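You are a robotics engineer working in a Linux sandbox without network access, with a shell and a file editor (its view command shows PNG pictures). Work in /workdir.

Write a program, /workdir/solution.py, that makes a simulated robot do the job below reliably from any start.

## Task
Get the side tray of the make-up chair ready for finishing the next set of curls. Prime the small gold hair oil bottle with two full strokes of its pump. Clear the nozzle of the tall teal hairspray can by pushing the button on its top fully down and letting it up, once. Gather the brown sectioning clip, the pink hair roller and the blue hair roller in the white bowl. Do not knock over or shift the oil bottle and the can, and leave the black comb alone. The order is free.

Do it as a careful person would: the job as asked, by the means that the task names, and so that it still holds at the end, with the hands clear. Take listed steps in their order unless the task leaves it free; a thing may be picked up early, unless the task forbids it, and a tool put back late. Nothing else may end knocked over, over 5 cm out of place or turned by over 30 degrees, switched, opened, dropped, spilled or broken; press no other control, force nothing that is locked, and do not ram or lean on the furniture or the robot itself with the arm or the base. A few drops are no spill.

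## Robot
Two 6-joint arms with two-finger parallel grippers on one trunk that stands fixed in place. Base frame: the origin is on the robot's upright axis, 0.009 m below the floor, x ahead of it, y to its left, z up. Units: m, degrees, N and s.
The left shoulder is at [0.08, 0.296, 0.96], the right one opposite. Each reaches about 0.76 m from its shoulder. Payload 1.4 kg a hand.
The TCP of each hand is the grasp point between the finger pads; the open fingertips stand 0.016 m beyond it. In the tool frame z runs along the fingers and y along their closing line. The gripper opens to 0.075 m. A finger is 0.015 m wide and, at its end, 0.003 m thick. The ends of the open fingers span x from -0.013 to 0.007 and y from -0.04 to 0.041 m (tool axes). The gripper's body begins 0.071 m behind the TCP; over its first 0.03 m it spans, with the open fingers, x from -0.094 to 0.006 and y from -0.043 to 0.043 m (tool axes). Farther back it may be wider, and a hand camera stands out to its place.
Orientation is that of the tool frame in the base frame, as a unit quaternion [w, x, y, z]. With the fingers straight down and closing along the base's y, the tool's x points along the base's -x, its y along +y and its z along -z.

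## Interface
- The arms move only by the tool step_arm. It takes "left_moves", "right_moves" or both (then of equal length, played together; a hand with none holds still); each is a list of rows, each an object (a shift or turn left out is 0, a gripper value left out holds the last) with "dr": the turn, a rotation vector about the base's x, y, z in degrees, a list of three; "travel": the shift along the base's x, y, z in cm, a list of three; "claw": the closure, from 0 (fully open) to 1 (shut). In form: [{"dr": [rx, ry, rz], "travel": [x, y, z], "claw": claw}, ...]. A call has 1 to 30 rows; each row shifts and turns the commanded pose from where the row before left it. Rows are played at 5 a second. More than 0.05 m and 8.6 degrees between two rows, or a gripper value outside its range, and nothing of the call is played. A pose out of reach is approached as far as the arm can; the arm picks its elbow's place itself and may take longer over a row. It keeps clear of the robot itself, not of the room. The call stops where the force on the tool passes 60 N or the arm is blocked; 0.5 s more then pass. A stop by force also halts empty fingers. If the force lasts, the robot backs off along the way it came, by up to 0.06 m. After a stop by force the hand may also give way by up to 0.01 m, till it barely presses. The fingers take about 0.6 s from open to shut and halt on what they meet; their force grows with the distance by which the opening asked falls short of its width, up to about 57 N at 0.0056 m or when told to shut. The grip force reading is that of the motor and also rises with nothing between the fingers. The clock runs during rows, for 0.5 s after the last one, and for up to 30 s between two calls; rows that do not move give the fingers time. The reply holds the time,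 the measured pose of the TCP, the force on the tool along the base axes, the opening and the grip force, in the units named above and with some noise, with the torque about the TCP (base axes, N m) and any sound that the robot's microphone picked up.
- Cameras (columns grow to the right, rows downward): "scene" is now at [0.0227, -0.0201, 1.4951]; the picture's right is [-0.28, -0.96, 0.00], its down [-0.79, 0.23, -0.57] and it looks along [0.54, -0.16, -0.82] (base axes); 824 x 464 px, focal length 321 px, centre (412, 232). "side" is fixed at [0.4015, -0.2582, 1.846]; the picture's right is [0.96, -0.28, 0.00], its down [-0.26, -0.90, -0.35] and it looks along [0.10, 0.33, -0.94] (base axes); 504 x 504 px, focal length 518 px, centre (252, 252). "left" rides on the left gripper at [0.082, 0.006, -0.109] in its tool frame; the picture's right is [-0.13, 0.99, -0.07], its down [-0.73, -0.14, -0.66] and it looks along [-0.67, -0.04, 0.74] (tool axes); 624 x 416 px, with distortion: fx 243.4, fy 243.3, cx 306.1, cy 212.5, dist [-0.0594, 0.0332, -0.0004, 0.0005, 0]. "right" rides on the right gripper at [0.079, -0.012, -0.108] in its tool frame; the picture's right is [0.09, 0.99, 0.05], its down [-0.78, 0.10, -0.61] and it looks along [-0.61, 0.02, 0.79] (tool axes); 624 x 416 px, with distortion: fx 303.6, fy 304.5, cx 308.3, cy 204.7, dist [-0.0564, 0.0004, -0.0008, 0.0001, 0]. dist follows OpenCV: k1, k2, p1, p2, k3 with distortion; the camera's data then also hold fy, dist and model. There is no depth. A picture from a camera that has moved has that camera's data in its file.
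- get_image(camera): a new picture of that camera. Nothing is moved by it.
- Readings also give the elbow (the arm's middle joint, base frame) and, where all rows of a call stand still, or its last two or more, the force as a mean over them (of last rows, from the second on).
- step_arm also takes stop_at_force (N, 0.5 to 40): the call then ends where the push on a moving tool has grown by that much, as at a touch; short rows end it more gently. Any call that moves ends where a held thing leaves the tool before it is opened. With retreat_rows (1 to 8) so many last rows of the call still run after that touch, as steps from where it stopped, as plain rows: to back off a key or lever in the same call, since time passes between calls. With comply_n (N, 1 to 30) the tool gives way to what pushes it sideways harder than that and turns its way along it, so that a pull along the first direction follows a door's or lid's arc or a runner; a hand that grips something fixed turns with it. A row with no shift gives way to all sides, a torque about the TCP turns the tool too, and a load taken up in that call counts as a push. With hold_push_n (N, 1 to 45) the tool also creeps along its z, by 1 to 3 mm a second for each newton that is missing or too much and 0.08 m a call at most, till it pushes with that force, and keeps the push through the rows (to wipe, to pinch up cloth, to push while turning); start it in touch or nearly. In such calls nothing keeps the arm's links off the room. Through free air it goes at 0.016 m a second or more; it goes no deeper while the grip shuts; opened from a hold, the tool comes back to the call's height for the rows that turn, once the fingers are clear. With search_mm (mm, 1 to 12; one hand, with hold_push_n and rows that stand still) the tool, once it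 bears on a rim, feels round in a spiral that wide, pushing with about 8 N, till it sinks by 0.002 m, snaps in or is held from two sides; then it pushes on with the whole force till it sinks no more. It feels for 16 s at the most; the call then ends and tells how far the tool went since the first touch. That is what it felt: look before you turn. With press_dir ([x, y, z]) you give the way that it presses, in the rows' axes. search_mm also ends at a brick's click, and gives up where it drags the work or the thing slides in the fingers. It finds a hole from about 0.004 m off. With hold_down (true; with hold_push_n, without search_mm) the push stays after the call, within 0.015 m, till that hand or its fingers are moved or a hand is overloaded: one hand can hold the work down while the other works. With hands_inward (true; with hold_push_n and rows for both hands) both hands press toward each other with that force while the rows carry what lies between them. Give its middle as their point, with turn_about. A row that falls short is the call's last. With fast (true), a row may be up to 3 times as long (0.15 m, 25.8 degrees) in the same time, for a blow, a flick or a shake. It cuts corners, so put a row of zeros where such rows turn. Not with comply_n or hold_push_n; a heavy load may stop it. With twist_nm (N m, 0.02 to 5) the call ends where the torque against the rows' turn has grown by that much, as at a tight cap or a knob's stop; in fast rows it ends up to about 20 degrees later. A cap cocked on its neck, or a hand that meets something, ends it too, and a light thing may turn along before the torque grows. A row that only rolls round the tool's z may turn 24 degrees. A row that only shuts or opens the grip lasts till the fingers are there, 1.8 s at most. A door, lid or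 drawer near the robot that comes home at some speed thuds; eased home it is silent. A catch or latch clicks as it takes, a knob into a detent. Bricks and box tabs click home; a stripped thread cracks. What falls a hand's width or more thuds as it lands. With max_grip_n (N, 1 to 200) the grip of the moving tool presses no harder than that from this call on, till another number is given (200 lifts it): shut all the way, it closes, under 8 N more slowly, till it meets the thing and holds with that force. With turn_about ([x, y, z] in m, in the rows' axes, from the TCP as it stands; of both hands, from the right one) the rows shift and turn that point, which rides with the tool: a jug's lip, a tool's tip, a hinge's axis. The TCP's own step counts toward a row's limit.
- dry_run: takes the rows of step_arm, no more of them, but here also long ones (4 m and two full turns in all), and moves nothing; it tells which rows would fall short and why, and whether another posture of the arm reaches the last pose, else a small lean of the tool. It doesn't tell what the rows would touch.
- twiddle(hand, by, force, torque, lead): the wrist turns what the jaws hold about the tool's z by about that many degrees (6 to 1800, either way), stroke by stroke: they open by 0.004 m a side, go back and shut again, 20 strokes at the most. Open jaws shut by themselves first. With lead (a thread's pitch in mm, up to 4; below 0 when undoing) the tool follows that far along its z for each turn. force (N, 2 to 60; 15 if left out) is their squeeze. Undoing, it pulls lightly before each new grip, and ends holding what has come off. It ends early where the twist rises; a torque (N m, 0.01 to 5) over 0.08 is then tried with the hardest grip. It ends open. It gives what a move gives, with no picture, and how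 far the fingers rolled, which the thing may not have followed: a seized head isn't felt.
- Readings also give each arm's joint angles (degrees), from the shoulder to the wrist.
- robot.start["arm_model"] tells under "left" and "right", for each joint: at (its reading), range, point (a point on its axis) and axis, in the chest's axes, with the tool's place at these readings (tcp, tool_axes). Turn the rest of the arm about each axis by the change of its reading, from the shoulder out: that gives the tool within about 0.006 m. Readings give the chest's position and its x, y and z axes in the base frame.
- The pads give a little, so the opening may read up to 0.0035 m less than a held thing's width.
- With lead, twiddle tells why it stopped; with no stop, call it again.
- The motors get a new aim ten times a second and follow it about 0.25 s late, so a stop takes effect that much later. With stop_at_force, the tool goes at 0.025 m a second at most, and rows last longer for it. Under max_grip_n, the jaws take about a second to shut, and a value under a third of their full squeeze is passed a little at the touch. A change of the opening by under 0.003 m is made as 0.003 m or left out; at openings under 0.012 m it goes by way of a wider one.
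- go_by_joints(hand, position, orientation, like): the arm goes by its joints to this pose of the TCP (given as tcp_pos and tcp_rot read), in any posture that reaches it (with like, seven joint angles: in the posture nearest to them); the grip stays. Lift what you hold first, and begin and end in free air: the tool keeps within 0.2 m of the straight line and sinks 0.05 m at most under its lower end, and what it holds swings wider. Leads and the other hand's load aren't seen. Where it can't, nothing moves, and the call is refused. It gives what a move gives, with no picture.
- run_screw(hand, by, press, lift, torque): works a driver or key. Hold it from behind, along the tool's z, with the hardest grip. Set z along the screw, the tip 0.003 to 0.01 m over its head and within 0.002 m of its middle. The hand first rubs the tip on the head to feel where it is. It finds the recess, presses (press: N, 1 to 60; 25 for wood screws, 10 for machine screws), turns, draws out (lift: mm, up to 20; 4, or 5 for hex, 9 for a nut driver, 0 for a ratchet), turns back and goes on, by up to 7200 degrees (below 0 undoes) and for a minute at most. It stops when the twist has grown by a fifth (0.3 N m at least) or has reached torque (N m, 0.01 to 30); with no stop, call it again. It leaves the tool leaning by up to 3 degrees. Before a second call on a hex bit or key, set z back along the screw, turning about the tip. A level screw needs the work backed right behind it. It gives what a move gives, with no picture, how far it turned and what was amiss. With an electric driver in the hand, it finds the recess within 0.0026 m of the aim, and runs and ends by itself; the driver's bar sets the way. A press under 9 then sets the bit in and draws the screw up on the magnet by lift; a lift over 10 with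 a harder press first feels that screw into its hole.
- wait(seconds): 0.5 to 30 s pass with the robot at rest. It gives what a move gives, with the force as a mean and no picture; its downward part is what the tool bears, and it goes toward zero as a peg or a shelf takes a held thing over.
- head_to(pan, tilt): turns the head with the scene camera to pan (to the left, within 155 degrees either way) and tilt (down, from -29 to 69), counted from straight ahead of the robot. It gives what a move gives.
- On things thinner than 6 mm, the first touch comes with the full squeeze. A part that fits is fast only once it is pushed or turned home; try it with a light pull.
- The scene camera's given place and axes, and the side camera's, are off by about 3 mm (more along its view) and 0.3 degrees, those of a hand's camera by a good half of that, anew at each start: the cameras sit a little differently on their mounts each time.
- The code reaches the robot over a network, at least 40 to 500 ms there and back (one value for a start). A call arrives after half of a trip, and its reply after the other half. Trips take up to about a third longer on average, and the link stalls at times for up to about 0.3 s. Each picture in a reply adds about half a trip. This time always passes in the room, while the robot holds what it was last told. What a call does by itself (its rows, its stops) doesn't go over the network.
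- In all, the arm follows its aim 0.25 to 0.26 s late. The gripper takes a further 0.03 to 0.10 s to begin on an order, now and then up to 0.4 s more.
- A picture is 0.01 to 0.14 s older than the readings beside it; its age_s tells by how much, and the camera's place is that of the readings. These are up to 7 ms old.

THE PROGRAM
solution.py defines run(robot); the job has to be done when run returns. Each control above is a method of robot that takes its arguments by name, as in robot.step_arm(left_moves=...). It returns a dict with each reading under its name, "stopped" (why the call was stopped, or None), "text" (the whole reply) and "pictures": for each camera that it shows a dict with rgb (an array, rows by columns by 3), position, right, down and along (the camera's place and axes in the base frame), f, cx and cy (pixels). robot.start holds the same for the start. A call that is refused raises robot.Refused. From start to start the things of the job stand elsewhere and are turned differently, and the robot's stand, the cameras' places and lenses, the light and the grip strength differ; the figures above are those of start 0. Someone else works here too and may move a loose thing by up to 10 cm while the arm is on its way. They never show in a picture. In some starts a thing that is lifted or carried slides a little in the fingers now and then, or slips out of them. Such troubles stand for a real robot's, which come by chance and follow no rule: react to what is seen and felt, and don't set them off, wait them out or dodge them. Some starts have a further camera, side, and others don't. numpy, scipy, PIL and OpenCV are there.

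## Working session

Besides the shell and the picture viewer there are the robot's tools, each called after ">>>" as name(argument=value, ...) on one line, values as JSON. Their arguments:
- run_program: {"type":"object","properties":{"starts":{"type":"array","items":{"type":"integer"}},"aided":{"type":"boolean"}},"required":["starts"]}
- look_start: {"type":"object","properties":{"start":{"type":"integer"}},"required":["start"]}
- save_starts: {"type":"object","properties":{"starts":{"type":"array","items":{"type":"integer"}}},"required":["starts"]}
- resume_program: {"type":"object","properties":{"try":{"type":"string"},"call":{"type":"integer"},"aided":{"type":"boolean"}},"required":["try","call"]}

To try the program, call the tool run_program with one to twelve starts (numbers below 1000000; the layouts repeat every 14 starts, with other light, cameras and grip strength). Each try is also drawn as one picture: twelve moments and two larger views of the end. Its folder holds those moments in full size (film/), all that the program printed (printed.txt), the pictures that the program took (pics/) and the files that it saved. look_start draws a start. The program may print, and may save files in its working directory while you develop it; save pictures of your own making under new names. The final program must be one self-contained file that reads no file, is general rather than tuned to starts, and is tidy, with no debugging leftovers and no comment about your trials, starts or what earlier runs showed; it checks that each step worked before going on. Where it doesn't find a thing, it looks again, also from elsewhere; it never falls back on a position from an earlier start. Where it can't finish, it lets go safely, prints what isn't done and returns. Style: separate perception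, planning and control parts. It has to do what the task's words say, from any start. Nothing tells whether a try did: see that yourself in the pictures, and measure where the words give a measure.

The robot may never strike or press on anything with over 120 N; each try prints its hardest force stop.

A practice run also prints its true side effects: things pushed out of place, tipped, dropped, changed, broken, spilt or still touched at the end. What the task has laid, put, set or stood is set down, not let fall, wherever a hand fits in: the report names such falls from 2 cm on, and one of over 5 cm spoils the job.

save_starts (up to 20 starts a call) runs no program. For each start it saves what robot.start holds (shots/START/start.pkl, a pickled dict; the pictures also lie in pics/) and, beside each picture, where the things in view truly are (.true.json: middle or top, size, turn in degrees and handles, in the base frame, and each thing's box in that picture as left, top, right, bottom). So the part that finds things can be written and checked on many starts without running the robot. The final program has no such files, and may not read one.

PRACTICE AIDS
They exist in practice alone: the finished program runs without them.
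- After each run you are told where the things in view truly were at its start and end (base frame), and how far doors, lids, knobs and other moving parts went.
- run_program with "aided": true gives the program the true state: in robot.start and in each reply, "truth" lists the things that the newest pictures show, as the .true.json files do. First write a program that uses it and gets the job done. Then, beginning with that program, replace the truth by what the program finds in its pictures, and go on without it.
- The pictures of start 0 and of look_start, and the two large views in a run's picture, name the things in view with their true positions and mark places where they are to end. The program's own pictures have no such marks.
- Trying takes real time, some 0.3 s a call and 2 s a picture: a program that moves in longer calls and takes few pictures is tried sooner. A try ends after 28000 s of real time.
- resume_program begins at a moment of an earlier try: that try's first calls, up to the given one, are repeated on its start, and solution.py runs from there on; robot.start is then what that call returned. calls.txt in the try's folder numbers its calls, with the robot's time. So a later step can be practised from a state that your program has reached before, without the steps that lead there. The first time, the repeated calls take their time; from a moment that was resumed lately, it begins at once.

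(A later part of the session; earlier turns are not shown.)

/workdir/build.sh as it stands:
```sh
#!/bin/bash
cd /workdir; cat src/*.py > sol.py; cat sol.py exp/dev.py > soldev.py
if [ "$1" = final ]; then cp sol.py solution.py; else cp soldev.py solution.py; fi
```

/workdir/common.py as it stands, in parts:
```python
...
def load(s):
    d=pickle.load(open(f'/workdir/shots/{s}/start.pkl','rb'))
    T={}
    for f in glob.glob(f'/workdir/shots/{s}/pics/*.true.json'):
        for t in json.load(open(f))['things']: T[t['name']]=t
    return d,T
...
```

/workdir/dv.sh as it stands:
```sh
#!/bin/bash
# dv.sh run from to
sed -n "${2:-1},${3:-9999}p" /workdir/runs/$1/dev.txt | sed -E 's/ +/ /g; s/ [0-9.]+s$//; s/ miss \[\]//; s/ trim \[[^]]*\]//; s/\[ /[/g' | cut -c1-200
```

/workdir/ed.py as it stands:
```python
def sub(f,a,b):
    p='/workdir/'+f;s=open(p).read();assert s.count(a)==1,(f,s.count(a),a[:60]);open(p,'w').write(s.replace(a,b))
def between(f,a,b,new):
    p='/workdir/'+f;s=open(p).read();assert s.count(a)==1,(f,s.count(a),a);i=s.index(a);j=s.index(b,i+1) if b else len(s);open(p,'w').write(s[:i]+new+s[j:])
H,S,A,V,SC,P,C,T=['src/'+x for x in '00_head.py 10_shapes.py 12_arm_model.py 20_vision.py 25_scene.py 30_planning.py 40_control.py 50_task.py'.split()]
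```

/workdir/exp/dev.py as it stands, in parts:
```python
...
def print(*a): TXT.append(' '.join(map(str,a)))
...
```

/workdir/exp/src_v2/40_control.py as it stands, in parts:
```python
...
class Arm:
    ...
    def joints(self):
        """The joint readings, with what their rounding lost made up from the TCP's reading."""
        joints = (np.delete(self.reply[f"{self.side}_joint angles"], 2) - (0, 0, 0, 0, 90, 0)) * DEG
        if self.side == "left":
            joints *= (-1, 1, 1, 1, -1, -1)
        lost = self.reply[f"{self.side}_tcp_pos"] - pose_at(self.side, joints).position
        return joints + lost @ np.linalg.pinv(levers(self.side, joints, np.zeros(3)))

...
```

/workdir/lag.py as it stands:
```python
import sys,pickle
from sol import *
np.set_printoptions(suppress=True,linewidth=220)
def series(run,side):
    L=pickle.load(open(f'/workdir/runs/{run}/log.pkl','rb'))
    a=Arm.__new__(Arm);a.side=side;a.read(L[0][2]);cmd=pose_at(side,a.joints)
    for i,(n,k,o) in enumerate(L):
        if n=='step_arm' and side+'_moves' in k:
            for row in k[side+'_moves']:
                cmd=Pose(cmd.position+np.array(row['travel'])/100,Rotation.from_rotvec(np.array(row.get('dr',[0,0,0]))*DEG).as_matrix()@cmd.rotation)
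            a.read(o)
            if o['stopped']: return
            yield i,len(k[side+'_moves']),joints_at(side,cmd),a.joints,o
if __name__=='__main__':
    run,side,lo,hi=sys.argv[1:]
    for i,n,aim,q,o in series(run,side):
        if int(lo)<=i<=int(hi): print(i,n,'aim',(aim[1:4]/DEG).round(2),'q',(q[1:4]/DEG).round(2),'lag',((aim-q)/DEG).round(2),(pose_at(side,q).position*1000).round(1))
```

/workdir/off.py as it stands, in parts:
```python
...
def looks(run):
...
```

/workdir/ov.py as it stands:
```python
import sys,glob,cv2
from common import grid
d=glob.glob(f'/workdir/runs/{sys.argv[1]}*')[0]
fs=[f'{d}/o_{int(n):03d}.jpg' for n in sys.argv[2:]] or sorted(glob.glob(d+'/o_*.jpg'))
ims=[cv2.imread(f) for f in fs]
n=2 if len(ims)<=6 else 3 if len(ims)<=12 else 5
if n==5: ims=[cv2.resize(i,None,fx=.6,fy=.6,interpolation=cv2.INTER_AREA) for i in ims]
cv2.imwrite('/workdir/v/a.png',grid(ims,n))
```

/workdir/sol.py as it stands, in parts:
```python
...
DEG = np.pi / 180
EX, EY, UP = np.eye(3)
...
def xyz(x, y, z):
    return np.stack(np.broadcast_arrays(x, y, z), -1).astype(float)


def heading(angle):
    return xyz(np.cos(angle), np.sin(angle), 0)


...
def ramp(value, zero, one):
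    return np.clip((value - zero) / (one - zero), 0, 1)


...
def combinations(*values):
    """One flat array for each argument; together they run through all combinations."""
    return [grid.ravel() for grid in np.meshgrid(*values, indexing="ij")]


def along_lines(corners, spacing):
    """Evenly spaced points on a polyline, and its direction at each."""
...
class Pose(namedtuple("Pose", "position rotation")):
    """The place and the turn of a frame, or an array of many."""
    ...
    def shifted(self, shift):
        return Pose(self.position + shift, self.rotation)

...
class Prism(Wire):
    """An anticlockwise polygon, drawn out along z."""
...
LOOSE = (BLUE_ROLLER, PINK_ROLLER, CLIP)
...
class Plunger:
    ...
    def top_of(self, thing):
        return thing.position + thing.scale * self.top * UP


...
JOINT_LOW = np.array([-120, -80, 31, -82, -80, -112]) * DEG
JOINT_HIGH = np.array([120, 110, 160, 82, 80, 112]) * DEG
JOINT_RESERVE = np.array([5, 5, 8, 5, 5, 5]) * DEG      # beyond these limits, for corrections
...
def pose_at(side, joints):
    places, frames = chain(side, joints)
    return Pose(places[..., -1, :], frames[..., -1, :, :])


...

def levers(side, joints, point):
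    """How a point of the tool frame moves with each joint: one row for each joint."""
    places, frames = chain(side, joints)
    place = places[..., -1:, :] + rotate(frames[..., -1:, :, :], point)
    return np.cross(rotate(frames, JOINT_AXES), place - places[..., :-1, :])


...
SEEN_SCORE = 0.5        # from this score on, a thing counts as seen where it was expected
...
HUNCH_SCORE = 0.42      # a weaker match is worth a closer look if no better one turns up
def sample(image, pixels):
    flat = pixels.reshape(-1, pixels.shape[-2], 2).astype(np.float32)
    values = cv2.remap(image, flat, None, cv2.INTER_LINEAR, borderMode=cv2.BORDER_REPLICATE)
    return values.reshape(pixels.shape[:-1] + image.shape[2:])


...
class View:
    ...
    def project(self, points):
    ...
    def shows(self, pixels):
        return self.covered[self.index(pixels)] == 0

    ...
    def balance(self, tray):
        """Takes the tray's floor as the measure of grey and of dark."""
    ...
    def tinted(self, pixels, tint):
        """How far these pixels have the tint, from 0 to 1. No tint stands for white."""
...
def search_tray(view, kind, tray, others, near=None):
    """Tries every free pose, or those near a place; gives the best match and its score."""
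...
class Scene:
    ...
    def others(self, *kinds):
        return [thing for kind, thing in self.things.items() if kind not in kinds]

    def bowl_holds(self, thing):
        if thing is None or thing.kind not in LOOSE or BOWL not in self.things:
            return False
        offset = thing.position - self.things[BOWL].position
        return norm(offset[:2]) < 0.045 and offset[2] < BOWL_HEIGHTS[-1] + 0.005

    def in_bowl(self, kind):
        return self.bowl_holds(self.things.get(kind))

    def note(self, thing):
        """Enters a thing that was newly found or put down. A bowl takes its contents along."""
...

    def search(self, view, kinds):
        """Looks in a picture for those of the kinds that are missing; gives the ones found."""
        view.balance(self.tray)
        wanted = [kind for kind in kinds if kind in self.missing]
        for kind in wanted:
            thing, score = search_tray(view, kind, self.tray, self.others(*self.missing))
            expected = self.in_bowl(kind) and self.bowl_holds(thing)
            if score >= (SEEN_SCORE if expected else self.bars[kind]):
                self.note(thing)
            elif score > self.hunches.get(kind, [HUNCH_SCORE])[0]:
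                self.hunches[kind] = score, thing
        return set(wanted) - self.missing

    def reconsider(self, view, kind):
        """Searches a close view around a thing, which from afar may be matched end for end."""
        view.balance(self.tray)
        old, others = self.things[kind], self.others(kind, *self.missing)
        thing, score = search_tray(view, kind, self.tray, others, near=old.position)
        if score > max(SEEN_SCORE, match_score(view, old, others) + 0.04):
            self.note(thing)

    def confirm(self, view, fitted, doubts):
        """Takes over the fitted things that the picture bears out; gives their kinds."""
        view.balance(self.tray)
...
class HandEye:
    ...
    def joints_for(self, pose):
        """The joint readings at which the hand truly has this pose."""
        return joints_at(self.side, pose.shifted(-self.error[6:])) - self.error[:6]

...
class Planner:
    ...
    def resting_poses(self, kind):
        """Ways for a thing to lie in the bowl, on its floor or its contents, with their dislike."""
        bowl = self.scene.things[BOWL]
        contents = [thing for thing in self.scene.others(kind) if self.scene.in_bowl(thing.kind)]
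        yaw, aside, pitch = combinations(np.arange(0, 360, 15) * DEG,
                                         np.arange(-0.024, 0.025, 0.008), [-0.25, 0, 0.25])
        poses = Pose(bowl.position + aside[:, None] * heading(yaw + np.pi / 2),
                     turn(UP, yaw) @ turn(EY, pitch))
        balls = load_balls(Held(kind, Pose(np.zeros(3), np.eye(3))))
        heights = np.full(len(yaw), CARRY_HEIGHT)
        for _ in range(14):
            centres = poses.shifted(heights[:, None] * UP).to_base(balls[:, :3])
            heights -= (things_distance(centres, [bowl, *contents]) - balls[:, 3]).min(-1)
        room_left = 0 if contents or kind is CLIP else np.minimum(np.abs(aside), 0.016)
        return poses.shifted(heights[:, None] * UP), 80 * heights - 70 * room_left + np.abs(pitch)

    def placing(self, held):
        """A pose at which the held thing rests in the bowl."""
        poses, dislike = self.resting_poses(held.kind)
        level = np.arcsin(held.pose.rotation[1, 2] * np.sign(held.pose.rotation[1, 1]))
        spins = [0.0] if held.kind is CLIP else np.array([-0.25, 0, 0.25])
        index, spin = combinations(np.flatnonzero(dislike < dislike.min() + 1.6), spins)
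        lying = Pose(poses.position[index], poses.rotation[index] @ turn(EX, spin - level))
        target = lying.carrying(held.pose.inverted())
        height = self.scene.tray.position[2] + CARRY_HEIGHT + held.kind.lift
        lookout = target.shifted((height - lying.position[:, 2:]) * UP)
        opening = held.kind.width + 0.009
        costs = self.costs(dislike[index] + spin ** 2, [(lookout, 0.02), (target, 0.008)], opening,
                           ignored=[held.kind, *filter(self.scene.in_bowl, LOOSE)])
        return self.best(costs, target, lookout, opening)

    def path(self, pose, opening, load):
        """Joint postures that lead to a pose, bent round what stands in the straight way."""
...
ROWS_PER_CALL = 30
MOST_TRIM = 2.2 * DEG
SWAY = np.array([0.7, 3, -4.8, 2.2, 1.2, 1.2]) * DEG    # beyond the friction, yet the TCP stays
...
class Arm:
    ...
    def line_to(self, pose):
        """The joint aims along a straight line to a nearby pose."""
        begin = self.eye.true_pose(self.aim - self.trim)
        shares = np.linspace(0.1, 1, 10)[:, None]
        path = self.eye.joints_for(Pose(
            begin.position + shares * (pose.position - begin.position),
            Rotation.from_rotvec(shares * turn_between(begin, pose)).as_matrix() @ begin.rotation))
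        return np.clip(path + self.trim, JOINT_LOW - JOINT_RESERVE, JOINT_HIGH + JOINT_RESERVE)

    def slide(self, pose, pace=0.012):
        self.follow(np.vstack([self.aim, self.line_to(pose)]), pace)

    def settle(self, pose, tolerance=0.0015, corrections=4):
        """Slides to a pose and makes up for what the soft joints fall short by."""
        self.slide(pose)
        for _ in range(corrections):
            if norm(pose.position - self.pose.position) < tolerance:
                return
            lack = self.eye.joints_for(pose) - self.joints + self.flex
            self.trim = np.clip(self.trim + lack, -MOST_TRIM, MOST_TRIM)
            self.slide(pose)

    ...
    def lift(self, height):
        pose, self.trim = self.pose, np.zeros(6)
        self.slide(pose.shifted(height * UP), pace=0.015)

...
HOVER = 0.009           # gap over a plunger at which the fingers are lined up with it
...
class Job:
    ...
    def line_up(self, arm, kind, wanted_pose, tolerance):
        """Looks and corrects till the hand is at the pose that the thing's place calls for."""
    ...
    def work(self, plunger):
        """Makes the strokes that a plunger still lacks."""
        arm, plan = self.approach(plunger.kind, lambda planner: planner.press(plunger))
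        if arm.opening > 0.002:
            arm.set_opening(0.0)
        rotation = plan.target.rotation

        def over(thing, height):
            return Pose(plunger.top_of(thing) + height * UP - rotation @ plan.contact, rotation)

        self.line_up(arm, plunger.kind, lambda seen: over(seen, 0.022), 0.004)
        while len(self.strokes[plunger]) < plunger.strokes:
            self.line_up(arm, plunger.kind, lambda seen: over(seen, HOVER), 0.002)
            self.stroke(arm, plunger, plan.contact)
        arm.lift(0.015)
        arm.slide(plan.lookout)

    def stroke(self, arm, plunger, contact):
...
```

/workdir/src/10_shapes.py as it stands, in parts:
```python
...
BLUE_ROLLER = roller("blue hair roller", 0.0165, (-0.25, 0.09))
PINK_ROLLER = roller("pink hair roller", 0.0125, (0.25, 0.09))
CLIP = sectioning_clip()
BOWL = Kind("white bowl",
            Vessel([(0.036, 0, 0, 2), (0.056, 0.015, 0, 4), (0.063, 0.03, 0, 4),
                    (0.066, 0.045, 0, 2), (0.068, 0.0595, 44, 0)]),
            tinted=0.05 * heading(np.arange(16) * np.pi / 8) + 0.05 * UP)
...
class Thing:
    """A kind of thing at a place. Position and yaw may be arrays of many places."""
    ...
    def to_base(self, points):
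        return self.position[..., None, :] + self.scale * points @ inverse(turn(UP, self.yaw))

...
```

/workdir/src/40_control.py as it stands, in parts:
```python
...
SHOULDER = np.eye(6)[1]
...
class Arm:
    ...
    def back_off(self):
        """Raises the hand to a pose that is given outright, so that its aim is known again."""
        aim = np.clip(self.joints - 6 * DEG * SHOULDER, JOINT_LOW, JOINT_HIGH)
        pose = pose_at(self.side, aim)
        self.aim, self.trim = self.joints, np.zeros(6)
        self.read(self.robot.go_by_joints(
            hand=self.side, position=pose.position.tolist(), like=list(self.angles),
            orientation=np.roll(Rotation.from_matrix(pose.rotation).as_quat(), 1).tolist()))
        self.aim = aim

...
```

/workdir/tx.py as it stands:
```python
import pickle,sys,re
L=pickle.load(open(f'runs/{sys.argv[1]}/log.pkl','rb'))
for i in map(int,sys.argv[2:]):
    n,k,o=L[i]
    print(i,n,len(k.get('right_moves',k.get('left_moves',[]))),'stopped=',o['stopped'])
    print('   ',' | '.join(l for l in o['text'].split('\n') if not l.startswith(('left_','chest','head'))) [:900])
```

View /workdir/v/a.png

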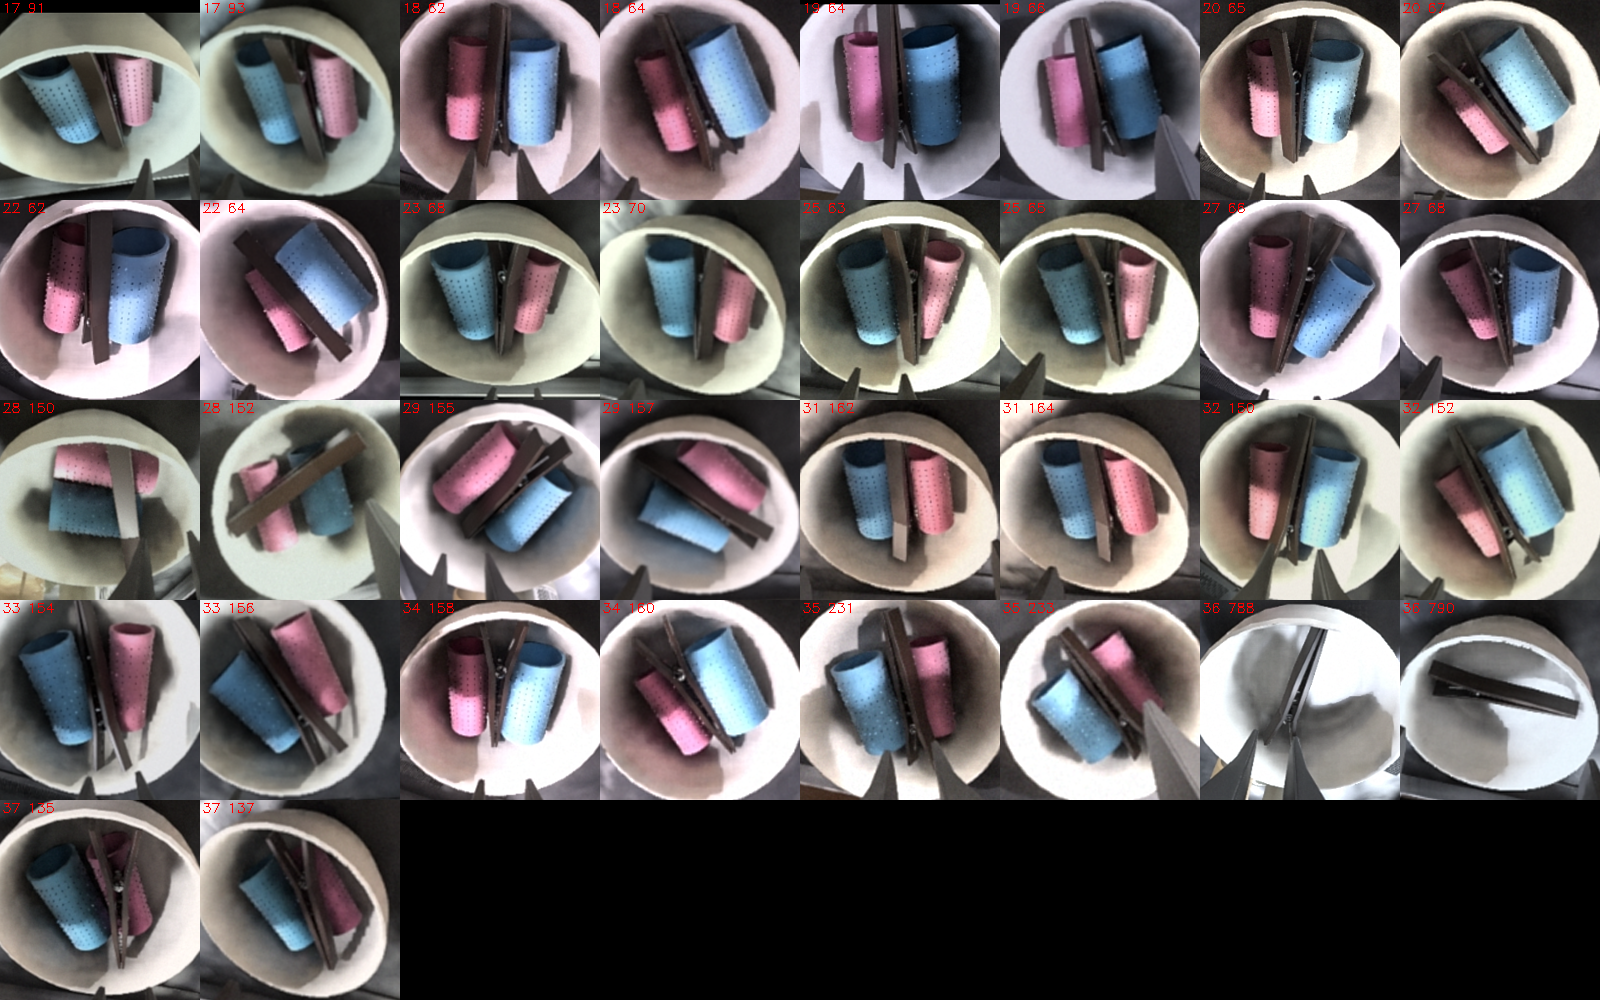

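```bash
cd /workdir && python - <<'E'
from common import *
import os
for n in ['sectioning clip','small hair roller','medium hair roller']:
    v=[]
    for s in os.listdir('shots'):
        d,T=load(s)
        if n in T and 'tint bowl' in T: v.append((round(T[n]['centre'][2]-T['tint bowl']['foot_top_z'][0],3),tuple(np.round(T[n]['size'],2))))
    print(n,len(v),sorted(set(v)))
E
cat > inb2.py <<'E'
from off import *
from common import crop,grid
data=pickle.load(open('inb.pkl','rb'))
def streak(view,bowl):
    x,y,yaw=combinations(*[np.arange(-.028,.029,.004)]*2,np.arange(0,180,6)*DEG)
    u,v=combinations(np.linspace(-.036,.036,19),[-.003,0,.003])
    rim=view.project(bowl.position+0.05*heading(np.arange(0,6.3,.1))+.04*UP);rim=rim[view.shows(rim)]
    white=np.percentile(sample(view.brightness,rim),70)
    keep=np.hypot(x,y)<.025
    pts=Thing(CLIP,bowl.position+xyz(x,y,.035)[keep],yaw[keep]).to_base(xyz(u,v,0));px=view.project(pts)
    dark=ramp(white-sample(view.brightness,px),.35,.9)*view.shows(px)
    ch=sample(view.chroma,px)-np.median(sample(view.chroma,rim),0)
    a=dark*ramp(ch[...,0],-.08,.02)*ramp(ch[...,0],.6,.4)
    b=dark*(1-view.tinted(px,BLUE_ROLLER.tint))*(1-view.tinted(px,PINK_ROLLER.tint))
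    return a.mean(-1).max(),b.mean(-1).max()
out=[]
for run in sorted({d[0] for d in data}):
    want={d[1]:d[2] for d in data if d[0]==run}
    for i,view,e,sc,T,_ in looks(run):
        if i in want: out.append((want[i],*streak(view,sc.things[BOWL]),run,i))
for j in (1,2):
  for w in (True,False): print(w,np.sort([o[j] for o in out if o[0]==w]).round(2))
print(sorted([(round(o[1],2),o[3],o[4]) for o in out if o[0]])[:4],sorted([(round(o[1],2),o[3],o[4]) for o in out if not o[0]])[-4:])
E
OMP_NUM_THREADS=1 python inb2.py; grep -n "BOWL_" src/10_shapes.py | head -3
```

```text
sectioning clip 60 [(0.006, (np.float64(0.11), np.float64(0.01), np.float64(0.01))), (0.007, (np.float64(0.11), np.float64(0.01), np.float64(0.01)))]
small hair roller 60 [(0.013, (np.float64(0.06), np.float64(0.03), np.float64(0.03))), (0.014, (np.float64(0.06), np.float64(0.03), np.float64(0.03)))]
medium hair roller 60 [(0.017, (np.float64(0.06), np.float64(0.04), np.float64(0.04))), (0.018, (np.float64(0.06), np.float64(0.04), np.float64(0.04)))]
True [0.38 0.43 0.59 0.62 0.63 0.63 0.66 0.69 0.74 0.78 0.78 0.79 0.79 0.8  0.81 0.83 0.86 0.91 0.92 0.92 0.92 0.93 0.93 0.94 0.94 0.94 0.94 0.95 0.97 0.98 0.99 1.   1.   1.   1.   1.   1.   1.   1.   1.   1.   1.   1.
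 1.  ]
False [0.17 0.19 0.19 0.2  0.21 0.21 0.22 0.22 0.22 0.22 0.22 0.22 0.23 0.24 0.25 0.25 0.26 0.28 0.28 0.29 0.3  0.3  0.3  0.31 0.33 0.33 0.33 0.33 0.34 0.34 0.34 0.35 0.36 0.36 0.36 0.36 0.37 0.37 0.37 0.38 0.39 0.39 0.39
 0.39 0.39 0.4  0.4  0.4  0.41 0.41 0.42 0.42 0.43 0.43 0.44 0.44 0.45 0.46 0.46 0.48 0.48 0.5  0.5  0.51 0.52 0.57 0.57 0.58 0.59 0.6  0.64 0.66 0.68 0.68 0.7  0.71 0.77 0.81 0.83]
True [0.22 0.32 0.34 0.38 0.41 0.42 0.5  0.57 0.58 0.62 0.63 0.64 0.68 0.68 0.68 0.69 0.7  0.7  0.72 0.72 0.76 0.77 0.79 0.8  0.86 0.86 0.87 0.87 0.89 0.9  0.9  0.9  0.92 0.93 0.94 0.95 0.96 0.96 0.96 0.99 1.   1.   1.
 1.  ]
False [0.22 0.24 0.32 0.32 0.32 0.33 0.35 0.36 0.36 0.37 0.37 0.38 0.38 0.39 0.39 0.4  0.41 0.41 0.41 0.41 0.42 0.43 0.44 0.44 0.45 0.45 0.46 0.46 0.46 0.46 0.47 0.47 0.48 0.48 0.49 0.49 0.49 0.49 0.49 0.53 0.53 0.54 0.54
 0.55 0.55 0.56 0.56 0.56 0.56 0.57 0.57 0.57 0.57 0.58 0.59 0.59 0.6  0.61 0.61 0.61 0.61 0.64 0.64 0.65 0.66 0.66 0.69 0.69 0.72 0.74 0.77 0.78 0.8  0.8  0.82 0.84 0.86 0.93 1.  ]
[(np.float32(0.38), '028_start31', 168), (np.float32(0.43), '028_start28', 150), (np.float32(0.59), '027_start23', 70), (np.float32(0.62), '028_start31', 162)] [(np.float32(0.71), '028_start34', 119), (np.float32(0.77), '027_start19', 42), (np.float32(0.81), '028_start36', 1109), (np.float32(0.83), '025_start2', 283)]
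124:BOWL_RADII = np.array([0.0, 0.034, 0.045, 0.053, 0.060, 0.063, 0.065])
125:BOWL_HEIGHTS = np.array([0.005, 0.005, 0.011, 0.018, 0.031, 0.045, 0.060])
```

```bash
cd /workdir && sed -n '/^class Prism/,/^class Kind/p' src/10_shapes.py | head -40; cat > inb3.py <<'E'
from off import *
data=pickle.load(open('inb.pkl','rb'))
FLAT=replace(CLIP,shape=Prism([(-.0535,-.006),(.0535,-.006),(.0535,.006),(-.0535,.006)],0.002,0.008),tinted=along_lines([(-.045,0,0),(.045,0,0)],.005)[0],yaws=tuple(np.arange(0,180,6)*DEG),telling_share=.6)
import sol
sol.LOOSE=LOOSE+(FLAT,)
out=[]
for run in sorted({d[0] for d in data}):
    want={d[1]:d[2] for j,d in enumerate(data) if d[0]==run and (d[2] or j%2)}
    for i,view,e,sc,T,_ in looks(run):
        if i in want:
            o=sc.others(CLIP,*sc.missing);n=sc.things[BOWL].position+.025*UP
            out.append((want[i],*[search_tray(view,k,sc.tray,oo,near=n)[1] for k in (CLIP,FLAT) for oo in (o,[sc.things[BOWL]])],run,i))
for j in (1,2,3,4):
  for w in (True,False): print(j,w,np.sort([o[j] for o in out if o[0]==w]).round(2))
pickle.dump(out,open('inb3.pkl','wb'))
E
OMP_NUM_THREADS=1 python inb3.py
```

```text
class Prism(Wire):
    """An anticlockwise polygon, drawn out along z."""

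    def __init__(self, corners, height, spacing):
        points, tangents = along_lines([(x, y, 0) for x, y in corners + corners[:1]], spacing)
        super().__init__(np.vstack([points + UP * height / 2, points - UP * height / 2]),
                         np.vstack([tangents, tangents]))

    def outline(self, eye):
        facing = dot(np.cross(self.tangents, UP), unit(eye[..., None, :] - self.points)) > 0.1
        return Outline(self.points, self.tangents, facing | (self.points[:, 2] > 0))


class Turned:
    """A solid of revolution.

    Each row of the profile holds a radius, its place along the axis, the number of outline
    points on that circle, and their number on the wall from there to the next row.
    """

    def __init__(self, profile, axes=np.eye(3)):
        self.radii, self.levels, on_circle, on_wall = np.array(profile).T
        self.axes = axes
        walls, circles = [], []
        for i, (radius, level) in enumerate(zip(self.radii, self.levels)):
            for k in range(int(on_circle[i])):
                circles.append((radius, level, 2 * np.pi * (k + 0.5) / on_circle[i]))
            for k in range(int(on_wall[i])):
                wider, higher = self.radii[i + 1] - radius, self.levels[i + 1] - level
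                share = (k + 0.5) / on_wall[i]
                walls += [(radius + share * wider, level + share * higher, wider / higher, side)
                          for side in (-1, 1)]
        self.walls, self.circles = np.array(walls).T, np.array(circles).T

    def outline(self, eye):
        local = (eye @ self.axes)[..., None, :]
        radius, level, slope, side = self.walls
        cosine = (radius + slope * (local[..., 2] - level)) / norm(local[..., :2])
        out = heading(bearing(local) + side * np.arccos(np.clip(cosine, -1, 1)))
        points = [out * radius[:, None] + np.outer(level, UP)]
1 True [0.21 0.29 0.33 0.38 0.38 0.4  0.42 0.43 0.45 0.45 0.45 0.46 0.47 0.5  0.51 0.51 0.53 0.54 0.56 0.57 0.58 0.6  0.6  0.6  0.61 0.62 0.63 0.64 0.64 0.64 0.65 0.65 0.66 0.67 0.68 0.69 0.69 0.75 0.75 0.76 0.78 0.79 0.79
 0.79]
1 False [0.09 0.1  0.11 0.13 0.14 0.15 0.16 0.17 0.17 0.17 0.17 0.17 0.18 0.19 0.19 0.19 0.2  0.2  0.2  0.2  0.21 0.21 0.22 0.22 0.22 0.23 0.23 0.23 0.23 0.25 0.27 0.27 0.28 0.29 0.34 0.39 0.39 0.4  0.41 0.43 0.44]
2 True [0.45 0.45 0.47 0.57 0.58 0.59 0.6  0.61 0.62 0.63 0.63 0.64 0.65 0.65 0.66 0.67 0.68 0.68 0.68 0.69 0.7  0.7  0.71 0.72 0.72 0.72 0.74 0.74 0.74 0.75 0.75 0.75 0.76 0.76 0.77 0.77 0.77 0.78 0.79 0.8  0.81 0.81 0.82
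 0.83]
2 False [0.1  0.17 0.18 0.19 0.19 0.19 0.2  0.21 0.21 0.21 0.21 0.21 0.21 0.21 0.22 0.22 0.23 0.24 0.24 0.24 0.24 0.24 0.25 0.25 0.25 0.25 0.26 0.27 0.27 0.27 0.3  0.35 0.37 0.38 0.43 0.43 0.44 0.44 0.45 0.45 0.47]
3 True [0.44 0.48 0.49 0.54 0.55 0.56 0.58 0.59 0.59 0.59 0.6  0.61 0.63 0.64 0.64 0.66 0.67 0.67 0.67 0.67 0.67 0.69 0.69 0.72 0.73 0.73 0.73 0.74 0.74 0.76 0.77 0.79 0.8  0.81 0.81 0.81 0.83 0.84 0.86 0.86 0.87 0.88 0.9
 0.91]
3 False [0.16 0.17 0.18 0.18 0.21 0.21 0.23 0.24 0.24 0.25 0.25 0.25 0.26 0.26 0.26 0.27 0.27 0.27 0.27 0.28 0.29 0.29 0.29 0.3  0.3  0.31 0.32 0.32 0.33 0.33 0.33 0.34 0.35 0.35 0.4  0.41 0.41 0.5  0.54 0.54 0.55]
4 True [0.55 0.56 0.6  0.68 0.71 0.73 0.73 0.73 0.74 0.75 0.75 0.76 0.77 0.78 0.79 0.79 0.79 0.8  0.8  0.8  0.82 0.82 0.82 0.83 0.83 0.85 0.86 0.86 0.86 0.86 0.86 0.87 0.87 0.87 0.87 0.88 0.88 0.9  0.9  0.9  0.91 0.91 0.92
 0.93]
4 False [0.13 0.16 0.18 0.2  0.24 0.25 0.26 0.27 0.27 0.27 0.27 0.27 0.27 0.28 0.28 0.29 0.29 0.29 0.29 0.3  0.3  0.3  0.31 0.32 0.32 0.32 0.33 0.34 0.34 0.35 0.38 0.4  0.47 0.48 0.48 0.5  0.5  0.54 0.55 0.64 0.73]
```

```bash
cd /workdir && ./dv.sh 028_start28 | sed -E 's/err \[[^]]*\] \[[^]]*\]//' | grep -E "plan|opening|search" | tail -32; ./dv.sh 028_start35 | sed -E 's/ can .*//' | grep -B32 "could not be lined" | cut -c1-120
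```

```text
plan right cost 4.57 at [0.67 -0.119 0.931] tilt 69 q [2. 69. 39. 19. -53. 59.]
plan right cost 5.48 at [0.672 -0.118 0.929] tilt 69 q [3. 71. 37. 19. -52. 61.]
plan right cost 2.76 at [0.692 -0.051 1.035] tilt 69 q [12. 59. 39. 17. -28. 79.]
plan right cost 2.62 at [0.691 -0.053 1.035] tilt 69 q [11. 59. 38. 17. -30. 78.]
plan right cost 2.21 at [0.415 0.12 0.808] tilt 24 q [50. 60. 56. 44. -11. -45.]
plan right cost 2.08 at [0.416 0.121 0.808] tilt 24 q [49. 60. 54. 45. -11. -45.]
 #83 opening 0.000 -> 0.0351 13.7 [0.419, 0.121, 0.795]
plan right cost 1.59 at [0.588 0.008 0.817] tilt 39 q [30. 60. 58. 23. -5. -28.]
plan right cost 1.53 at [0.589 0.008 0.817] tilt 39 q [30. 61. 58. 23. -5. -28.]
 #95 opening 0.044 -> 0.0441 0.1 [0.594, 0.008, 0.799]
plan right cost 3.17 at [0.47 0.063 0.81 ] tilt 26 q [42. 54. 67. 35. -10. -53.]
plan right cost 3.67 at [0.471 0.063 0.81 ] tilt 26 q [42. 54. 67. 35. -10. -54.]
 #106 opening 0.000 -> 0.0273 13.6 [0.475, 0.063, 0.791]
plan right cost 2.85 at [0.563 0.023 0.825] tilt 37 q [29. 63. 48. 36. -17. -25.]
plan right cost 2.84 at [0.562 0.023 0.826] tilt 37 q [30. 63. 49. 36. -18. -25.]
 #118 opening 0.036 -> 0.0363 0.1 [0.562, 0.029, 0.795]
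plan right cost 0.64 at [0.447 0.033 0.95 ] tilt 21 q [45. 49. 43. 68. 6. -29.]
 search clip 0.76 at [0.513 0.134 0.789] 86 true ([0.514, 0.134, 0.784], 90.0)
plan left cost 5.53 at [0.512 0.134 0.804] tilt 17 q [-21. 49. 74. 55. -16. -107.]
plan left cost 0.53 at [0.485 0.077 0.966] tilt 15 q [-21. 38. 60. 69. 5. -73.]
plan left cost 5.02 at [0.514 0.132 0.801] tilt 15 q [-20. 56. 62. 64. -12. -108.]
 search clip 0.81 at [0.518 0.133 0.789] 90 true ([0.514, 0.134, 0.784], 90.0)
plan left cost 6.95 at [0.518 0.133 0.801] tilt 15 q [-20. 57. 61. 65. -12. -109.]
 search clip 0.70 at [0.517 0.125 0.789] 90 true ([0.514, 0.134, 0.784], 90.0)
 search clip 0.65 at [0.517 0.124 0.789] 91 true ([0.514, 0.134, 0.784], 90.0)
 #139 opening 0.000 -> 0.0111 19.2 [0.512, 0.134, 0.784]
plan left cost 4.91 at [0.574 0.04 0.848] tilt 29 q [-29. 59. 49. 43. -12. -24.]
plan left cost 4.72 at [0.574 0.04 0.848] tilt 29 q [-28. 58. 50. 42. -11. -24.]
 #148 opening 0.020 -> 0.0201 0.1 [0.581, 0.034, 0.825]
 search clip 0.45 at [0.571 0.197 0.789] 316 true ([0.581, 0.034, 0.825], -10.0)
plan left cost 0.55 at [0.538 0.072 0.97 ] tilt 21 q [-34. 42. 56. 62. -12. 96.]
plan left cost 0.25 at [0.527 0.081 0.97 ] tilt 21 q [-34. 37. 64. 59. -12. 96.]
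 #57 push 6.6/50,82 F [-4.13, -0.62, 5.56] lag [-0. 2.8 0.9 0.1 2. -0.4] [(-0.0, [0.513, -0.095, 0.907])]
 #58 look r t=101 err [0.3 2.1 -3.9 4.2 0.8 -1.2] [3. -1. 2.]
 tip [-0. 0.2 -0.2] scale 0.991
 #59 push 13.1/50,82 F [2.34, 0.86, 13.92] lag [-0. 4.6 1.5 0.9 4.3 -0.8] [(0.005, [0.513, -0.095, 0.902])]
 #60 look r t=104 err [0.3 2. -4. 4.3 0.8 -1.1] [3. -1. 2.]
 tip [0. 0.1 -5.5] scale 0.991
 #61 push 19.7/50,82 F [-5.42, -1.19, 17.32] lag [-0. 6.9 2.8 1.1 6.7 -1.1] [(0.007, [0.513, -0.095, 0.9])]
 #62 look r t=107 err [0.3 2. -4. 4.3 0.8 -1. ] [3. -1. 1.]
 tip [0. 0.1 -7.5] scale 0.991
 #63 push 26.3/50,82 F [-1.75, -0.37, 25.29] lag [-0.1 8.9 4.3 1. 8.9 -1.6] [(0.007, [0.513, -0.095, 0.9])]
 #64 look r t=109 err [0.2 1.8 -4.1 4.3 0.9 -1. ] [3. -1. 1.]
 tip [0. 0. -7.5] scale 0.991
 #68 nod 2.6 -0.69
 #68 push 0.0/50,82 F [-1.78, -0.8, -2.03] lag [0.1 -0.7 -0.3 0.1 0.1 0. ] [(-0.0, [0.513, -0.096, 0.907])]
plan right cost 0.52 at [0.533 -0.04 1.031] tilt 36 q [18. 44. 42. 63. -23. 56.]
 #72 look r t=126 err [0.3 2.1 -3.8 4.2 1.1 -1.3] [3. -0. 1.]
plan right cost 0.48 at [0.533 -0.04 1.031] tilt 36 q [18. 44. 41. 63. -24. 57.]
 #77 settle [-4.6 0.9 -17.8] F [-2.07, -1.72, 4.73]
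 #78 look r t=140 err [0.4 3.1 -4.5 5. -0.1 -1.1] [3. -1. -2.]
 tip [-2.5 10. -3.7] scale 0.997
 #83 settle [-9.6 -2.7 -27.5] F [2.32, 0.22, 5.3]
 #84 look r t=154 err [0.6 2.9 -4.8 5. 0.5 -1.1] [3. -1. -1.]
 tip [-5.2 9.1 -3.6] scale 0.997
 #89 settle [-8.6 -1.3 -22.7] F [-4.53, -1.44, 1.15]
 #90 look r t=168 err [0.7 2.9 -4.8 5. 0.6 -1. ] [3. -1. -2.]
 tip [-5.2 9.3 -0.9] scale 0.997
 #95 settle [-7.8 -2.5 -23. ] F [-5.58, -1.8, 1.55]
 #96 look r t=182 err [0.9 2.9 -4.8 5.2 0.6 -0.9] [3. -1. -2.]
 tip [-6.4 8.1 -2. ] scale 0.997
 #101 settle [-7.9 -2.6 -21.2] F [-3.68, -1.08, 1.07]
 #102 look r t=196 err [1. 3. -5. 5.3 0.8 -0.9] [3. -1. -2.]
 tip [-6.5 7.7 -0.1] scale 0.997
work: the hand could not be lined up with the teal hairspray can
```

```bash
cd /workdir && OMP_NUM_THREADS=1 python lag.py 028_start35 right 68 112 | cut -c1-150; grep -E "#(77|83|89) settle" runs/028_start35/dev.txt; python tx.py 028_start35 73 | cut -c1-700
```

```text
68 5 aim [53.88 36.19 77.02] q [54.56 36.45 76.89] lag [ 0.07 -0.69 -0.27  0.13  0.15  0.03] [515.2 -92.  936.9]
69 5 aim [60.03 23.   85.67] q [60.05 22.4  84.05] lag [ 0.46 -0.02  0.6   1.62 -0.34  0.09] [525.1 -94.2 951.7]
70 9 aim [43.   52.1  73.99] q [44.19 51.52 74.48] lag [-0.21 -1.19  0.58 -0.49 -0.12 -0.37] [ 486.1 -118.5  952. ]
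71 8 aim [35.37 48.71 65.82] q [36.42 48.68 65.65] lag [ 0.11 -1.05  0.02  0.17 -0.65  0.07] [ 509.6  -66.6 1055.6]
73 12 aim [53.57 23.   77.49] q [52.81 22.25 77.08] lag [ 0.22  0.76  0.75  0.41  0.09 -0.14] [ 531.7  -40.2 1042.4]
74 8 aim [54.38 23.   77.93] q [52.72 23.8  75.75] lag [ 0.36  1.66 -0.81  2.18  1.76 -0.57] [ 531.1  -35.4 1039.5]
75 8 aim [55.32 23.   79.69] q [53.29 22.39 77.26] lag [ 0.46  2.03  0.61  2.43  2.51 -0.81] [ 530.1  -37.9 1038.1]
76 7 aim [55.71 23.   79.69] q [53.16 22.77 76.55] lag [ 0.34  2.55  0.23  3.14  2.83 -0.93] [ 530.7  -35.6 1038.1]
77 7 aim [55.77 23.   79.69] q [55.12 18.58 78.68] lag [ 0.32  0.65  4.42  1.02  2.89 -0.98] [ 531.9  -36.1 1039.6]
79 10 aim [54.63 23.   78.92] q [53.81 20.72 77.8 ] lag [ 0.34  0.82  2.28  1.12  2.57 -0.59] [ 532.4  -39.5 1038.7]
80 10 aim [53.29 23.   77.9 ] q [51.35 25.39 75.39] lag [ 0.08  1.94 -2.39  2.51  1.62 -0.5 ] [ 531.3  -39.7 1038.1]
81 9 aim [54.47 23.   78.92] q [52.27 23.67 76.49] lag [-0.07  2.2  -0.67  2.43  1.99 -0.59] [ 530.6  -38.9 1038.9]
82 9 aim [54.63 23.   78.92] q [52.34 23.98 76.33] lag [ 0.03  2.29 -0.98  2.6   2.69 -0.61] [ 531.4  -40.3 1037.3]
83 10 aim [54.63 23.   78.92] q [52.36 23.81 76.75] lag [ 0.1   2.27 -0.81  2.17  2.57 -0.62] [ 530.5  -40.9 1037.1]
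85 9 aim [54.74 23.   79.1 ] q [52.5  23.44 76.86] lag [-0.03  2.24 -0.44  2.24  2.23 -0.59] [ 531.5  -42.7 1038. ]
86 9 aim [54.74 23.   79.1 ] q [52.56 23.72 76.74] lag [ 0.02  2.18 -0.72  2.36  2.74 -0.55] [ 531.3  -42.5 1037. ]
87 9 aim [54.74 23.   79.1 ] q [52.45 23.41 76.95] lag [ 0.05  2.29 -0.41  2.15  2.73 -0.59] [ 530.8  -42.4 1039.3]
88 9 aim [54.74 23.   79.1 ] q [53.28 22.12 77.6 ] lag [ 0.06  1.46  0.88  1.5   2.75 -0.74] [ 531.4  -41.9 1037.9]
89 10 aim [54.08 23.   78.49] q [51.93 24.34 76.38] lag [ 0.08  2.16 -1.34  2.11  2.75 -0.85] [ 530.7  -42.3 1039.9]
91 9 aim [54.12 23.   78.47] q [52.79 23.08 76.99] lag [-0.    1.33 -0.08  1.47  2.61 -0.57] [ 531.7  -42.7 1037.8]
92 9 aim [53.98 23.   78.44] q [52.38 23.99 76.45] lag [-0.    1.6  -0.99  1.99  2.65 -0.62] [ 532.   -43.  1037.6]
93 9 aim [54.26 23.   78.98] q [53.26 22.06 77.62] lag [ 0.01  1.    0.94  1.37  2.67 -0.54] [ 531.8  -43.2 1038.3]
94 10 aim [53.63 23.   78.33] q [51.4  25.03 76.12] lag [-0.01  2.23 -2.03  2.21  2.09 -0.62] [ 531.1  -44.5 1040.4]
95 9 aim [54.78 23.   79.08] q [53.1  22.11 77.63] lag [ 0.07  1.68  0.9   1.45  2.45 -0.5 ] [ 532.1  -44.3 1039.1]
97 9 aim [54.72 23.   78.93] q [52.74 23.48 76.57] lag [ 0.04  1.98 -0.48  2.36  2.95 -0.66] [ 532.9  -43.3 1037.4]
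98 9 aim [54.62 23.   78.93] q [52.   24.88 76.24] lag [ 0.05  2.62 -1.88  2.7   2.73 -0.59] [ 531.2  -44.  1036.7]
99 9 aim [54.72 23.   78.93] q [52.41 24.03 76.58] lag [ 0.04  2.31 -1.03  2.35  2.74 -0.55] [ 531.7  -43.7 1037.1]
100 9 aim [54.72 23.   78.93] q [53.81 20.98 78.19] lag [ 0.11  0.91  2.02  0.75  2.77 -0.46] [ 532.6  -44.1 1038.4]
101 10 aim [53.48 23.   77.52] q [53.61 20.34 78.32] lag [ 0.14 -0.13  2.66 -0.79  2.22 -0.44] [ 533.3  -44.8 1042.5]
103 9 aim [51.61 23.   81.85] q [53.67 20.04 83.55] lag [ 0.05 -2.06  2.96 -1.7   0.46 -0.03] [ 515.7  -49.5 1038.2]
104 6 aim [32.94 49.56 65.93] q [33.18 50.   66.05] lag [-0.13 -0.25 -0.45 -0.12  0.38  0.29] [ 505.   -66.6 1070.6]
106 11 aim [52.05 23.   77.68] q [51.2  23.68 77.14] lag [ 0.34  0.85 -0.68  0.54 -0.08  0.09] [ 534.5  -43.1 1043.8]
107 9 aim [52.95 23.   78.26] q [54.81 17.01 80.41] lag [ 0.56 -1.86  5.99 -2.15  0.53  0.12] [ 535.2  -39.7 1042.8]
108 10 aim [50.08 23.   75.48] q [51.4  21.28 76.32] lag [ 0.13 -1.31  1.72 -0.84  0.41 -0.08] [ 537.1  -34.4 1056.3]
109 9 aim [50.66 23.   76.8 ] q [51.15 21.98 77.46] lag [-0.08 -0.49  1.02 -0.66  0.24 -0.13] [ 533.3  -38.4 1052.8]
110 9 aim [51.53 23.   76.98] q [51.96 22.29 77.39] lag [-0.23 -0.42  0.71 -0.41  0.31 -0.15] [ 534.2  -38.  1044.3]
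112 9 aim [51.12 23.   76.98] q [52.66 19.5  78.98] lag [-0.14 -1.54  3.5  -2.    0.48 -0.12] [ 536.   -43.4 1050. ]
   #77 settle [ -4.6   0.9 -17.8] trim [ 0.4  2.2 -2.2  2.2  2.2 -1. ] F [-2.07, -1.72, 4.73]
   #83 settle [ -9.6  -2.7 -27.5] trim [ 0.   2.2 -2.2  2.2  2.2 -0.6] F [2.32, 0.22, 5.3]
   #89 settle [ -8.6  -1.3 -22.7] trim [ 0.1  1.5 -2.2  1.6  2.2 -0.8] F [-4.53, -1.44, 1.15]
73 step_arm 12 stopped= None
    clock: 130.9 | right_tcp_pos: [0.5317, -0.0402, 1.0424] | right_tcp_rot: [0.066, 0.267, 0.913, 0.301] | right_contact_force: [-4.1, -2.5, 0.1] | right_mean force: [-5.25, -2.4, -0.28] | right_ft_torque: [0.04, -0.03, 0.06] | right_grip_width: 0.0 | right_finger_force: 41.4 | right_joint angles: [18.1, 52.8, 0.0, 22.3, 77.1, 66.3, 56.7] | right_elbow: [0.2789, -0.2288, 1.12] | right joints allow a turn about the tool's z of: [60.0, 0.0]
```

```bash
cd /workdir && python ov.py 028_start35 72 78 84 102; ./dv.sh 028_start35 | sed -E 's/ can .*//' | grep -A16 "could not be lined" | cut -c1-120
```

```text
work: the hand could not be lined up with the teal hairspray can
plan right cost 0.56 at [0.534 -0.039 1.032] tilt 33 q [19. 42. 42. 64. -18. 63.]
 #105 look r t=202 err [0.8 2.6 -5.3 5.1 1.3 -1. ] [3. -1. -2.]
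plan right cost 0.46 at [0.534 -0.038 1.032] tilt 33 q [19. 43. 42. 64. -18. 63.]
 #110 settle [-5.2 -0.1 -16.6] F [-1.7, -0.07, -1.43]
 #111 look r t=217 err [1.2 3. -4.9 5.2 1. -0.9] [3. -1. -2.]
 tip [-1. 9.6 0.7] scale 0.997
 #116 settle [-0.6 -0.8 -7.6] F [4.36, 1.2, 1.26]
 #117 look r t=230 err [1.1 3. -5. 5.2 0.9 -0.9] [3. -1. -2.]
 tip [-1.6 -0.3 14. ] scale 0.997
 #122 settle [-4.6 -0.2 0.1] F [-0.76, 0.54, 0.13]
 #123 look r t=244 err [0.9 2.8 -5.3 5.2 1.1 -0.9] [4. -1. -2.]
 tip [-4.1 0.8 24.2] scale 0.997
 #128 settle [-0.9 0.3 -0.9] F [1.03, 0.0, 0.07]
 #129 look r t=257 err [1.1 3. -5. 5.2 0.9 -0.9] [4. -1. -2.]
 tip [0.5 3.2 18.5] scale 0.997
 #134 settle [0.4 -0.1 -2.7] F [2.53, 0.97, 2.34]
```

View /workdir/v/a.png

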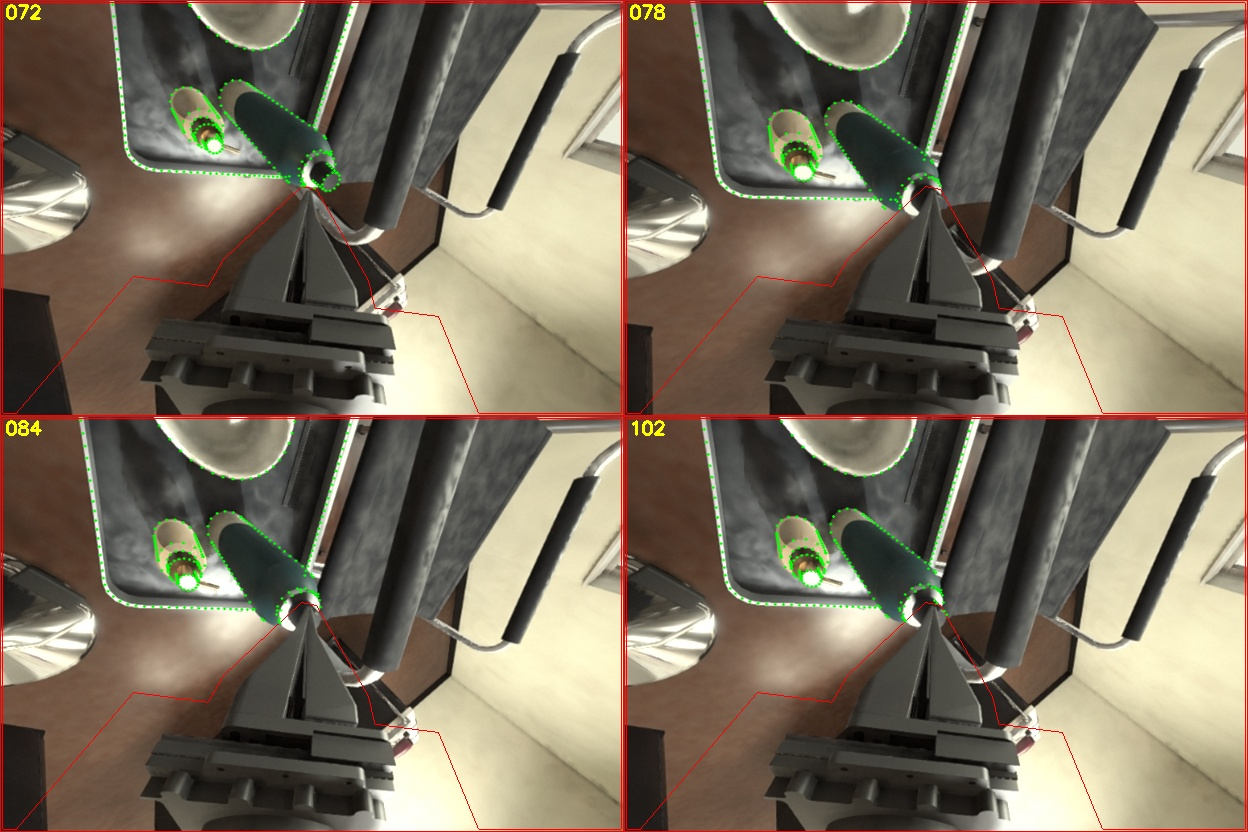

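```bash
cd /workdir && python - <<'E'
from ed import *
sub(A,'def levers(side','''def within_range(joints):
    """The joints held to their ranges. Bending the elbow draws the hand in without lowering it."""
    low, high = JOINT_LOW - JOINT_RESERVE, JOINT_HIGH + JOINT_RESERVE
    too_straight = np.maximum(low[2] - joints[..., 2:3], 0)
    return np.clip(joints + too_straight * (0, -0.65, 1, -0.35, 0, 0), low, high)


def levers(side''')
sub(C,'''        return np.clip(path + self.trim, JOINT_LOW - JOINT_RESERVE, JOINT_HIGH + JOINT_RESERVE)
''','''        return within_range(path + self.trim)
''')
sub(C,'''            lack = self.eye.joints_for(pose) - self.joints + self.flex
            self.trim = np.clip(self.trim + lack, -MOST_TRIM, MOST_TRIM)
''','''            trim = self.trim + within_range(self.eye.joints_for(pose)) - self.joints + self.flex
            self.trim = trim / max(np.abs(trim).max() / MOST_TRIM, 1)
''')
sub(C,'MOST_TRIM = 2.2 * DEG','MOST_TRIM = 2.5 * DEG')
sub(C,'aim = np.clip(self.joints - 6 * DEG * SHOULDER, JOINT_LOW, JOINT_HIGH)','aim = within_range(self.joints - 6 * DEG * SHOULDER)')
sub(T,'''        self.line_up(arm, plunger.kind, lambda seen: over(seen, 0.022), 0.004)
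''','''        back = 0.35 * (plan.lookout.position - plan.target.position)
        self.line_up(arm, plunger.kind, lambda seen: over(seen).shifted(back), 0.004)
''')
sub(T,'lambda seen: over(seen, HOVER), 0.002)','over, 0.002)')
sub(T,'''        def over(thing, height):
            return Pose(plunger.top_of(thing) + height * UP''','''        def over(thing):
            return Pose(plunger.top_of(thing) + HOVER * UP''')
sub(T,'''        arm.lift(0.015)
        arm.slide(plan.lookout)
''','''        arm.slide(plan.lookout)
''')
sub(P,'80 * heights - 70 * room_left','100 * heights - 85 * room_left')
sub(P,'dislike.min() + 1.6','dislike.min() + 2')
between(SC,'    def search(self, view, kinds):','    def reconsider','''    def search(self, view, kinds):
        """Looks in a picture for those of the kinds that are missing; gives the ones found."""
        view.balance(self.tray)
        wanted = [kind for kind in kinds if kind in self.missing]
        for kind in wanted:
            if self.in_bowl(kind):
                middle = self.things[BOWL].position + 0.025 * UP
                self.weigh(*search_tray(view, kind, self.tray, self.others(*LOOSE), middle),
                           SEEN_SCORE)
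            if kind in self.missing:
                self.weigh(*search_tray(view, kind, self.tray, self.others(*self.missing)),
                           self.bars[kind])
        return set(wanted) - self.missing

    def weigh(self, thing, score, bar):
        """Accepts a match or keeps it as a hunch. A hunch never takes a thing out of the bowl."""
        if score >= bar:
            self.note(thing)
        elif thing and score > self.hunches.get(thing.kind, [HUNCH_SCORE])[0]:
            if self.bowl_holds(thing) or not self.in_bowl(thing.kind):
                self.hunches[thing.kind] = score, thing

''')
E
python - <<'E'
import subprocess;subprocess.run('./build.sh',cwd='/workdir')
import sys;sys.path.insert(0,'/workdir')
from sol import *
for q in ([18,58,14,82,-24,57],[0,64,14,84,-10,57],[8,82,14,22,-43,69],[8,95,14,52,-3,69]):
    q=np.array(q)*DEG;print(((pose_at('right',within_range(q)).position-pose_at('right',q).position)*1000).round(1))
E
```

```text
[-8.  -2.6 10.1]
[-7.4  0.  10.9]
[-3.6 -0.5 12.7]
[-0.7 -0.1 13.2]
```

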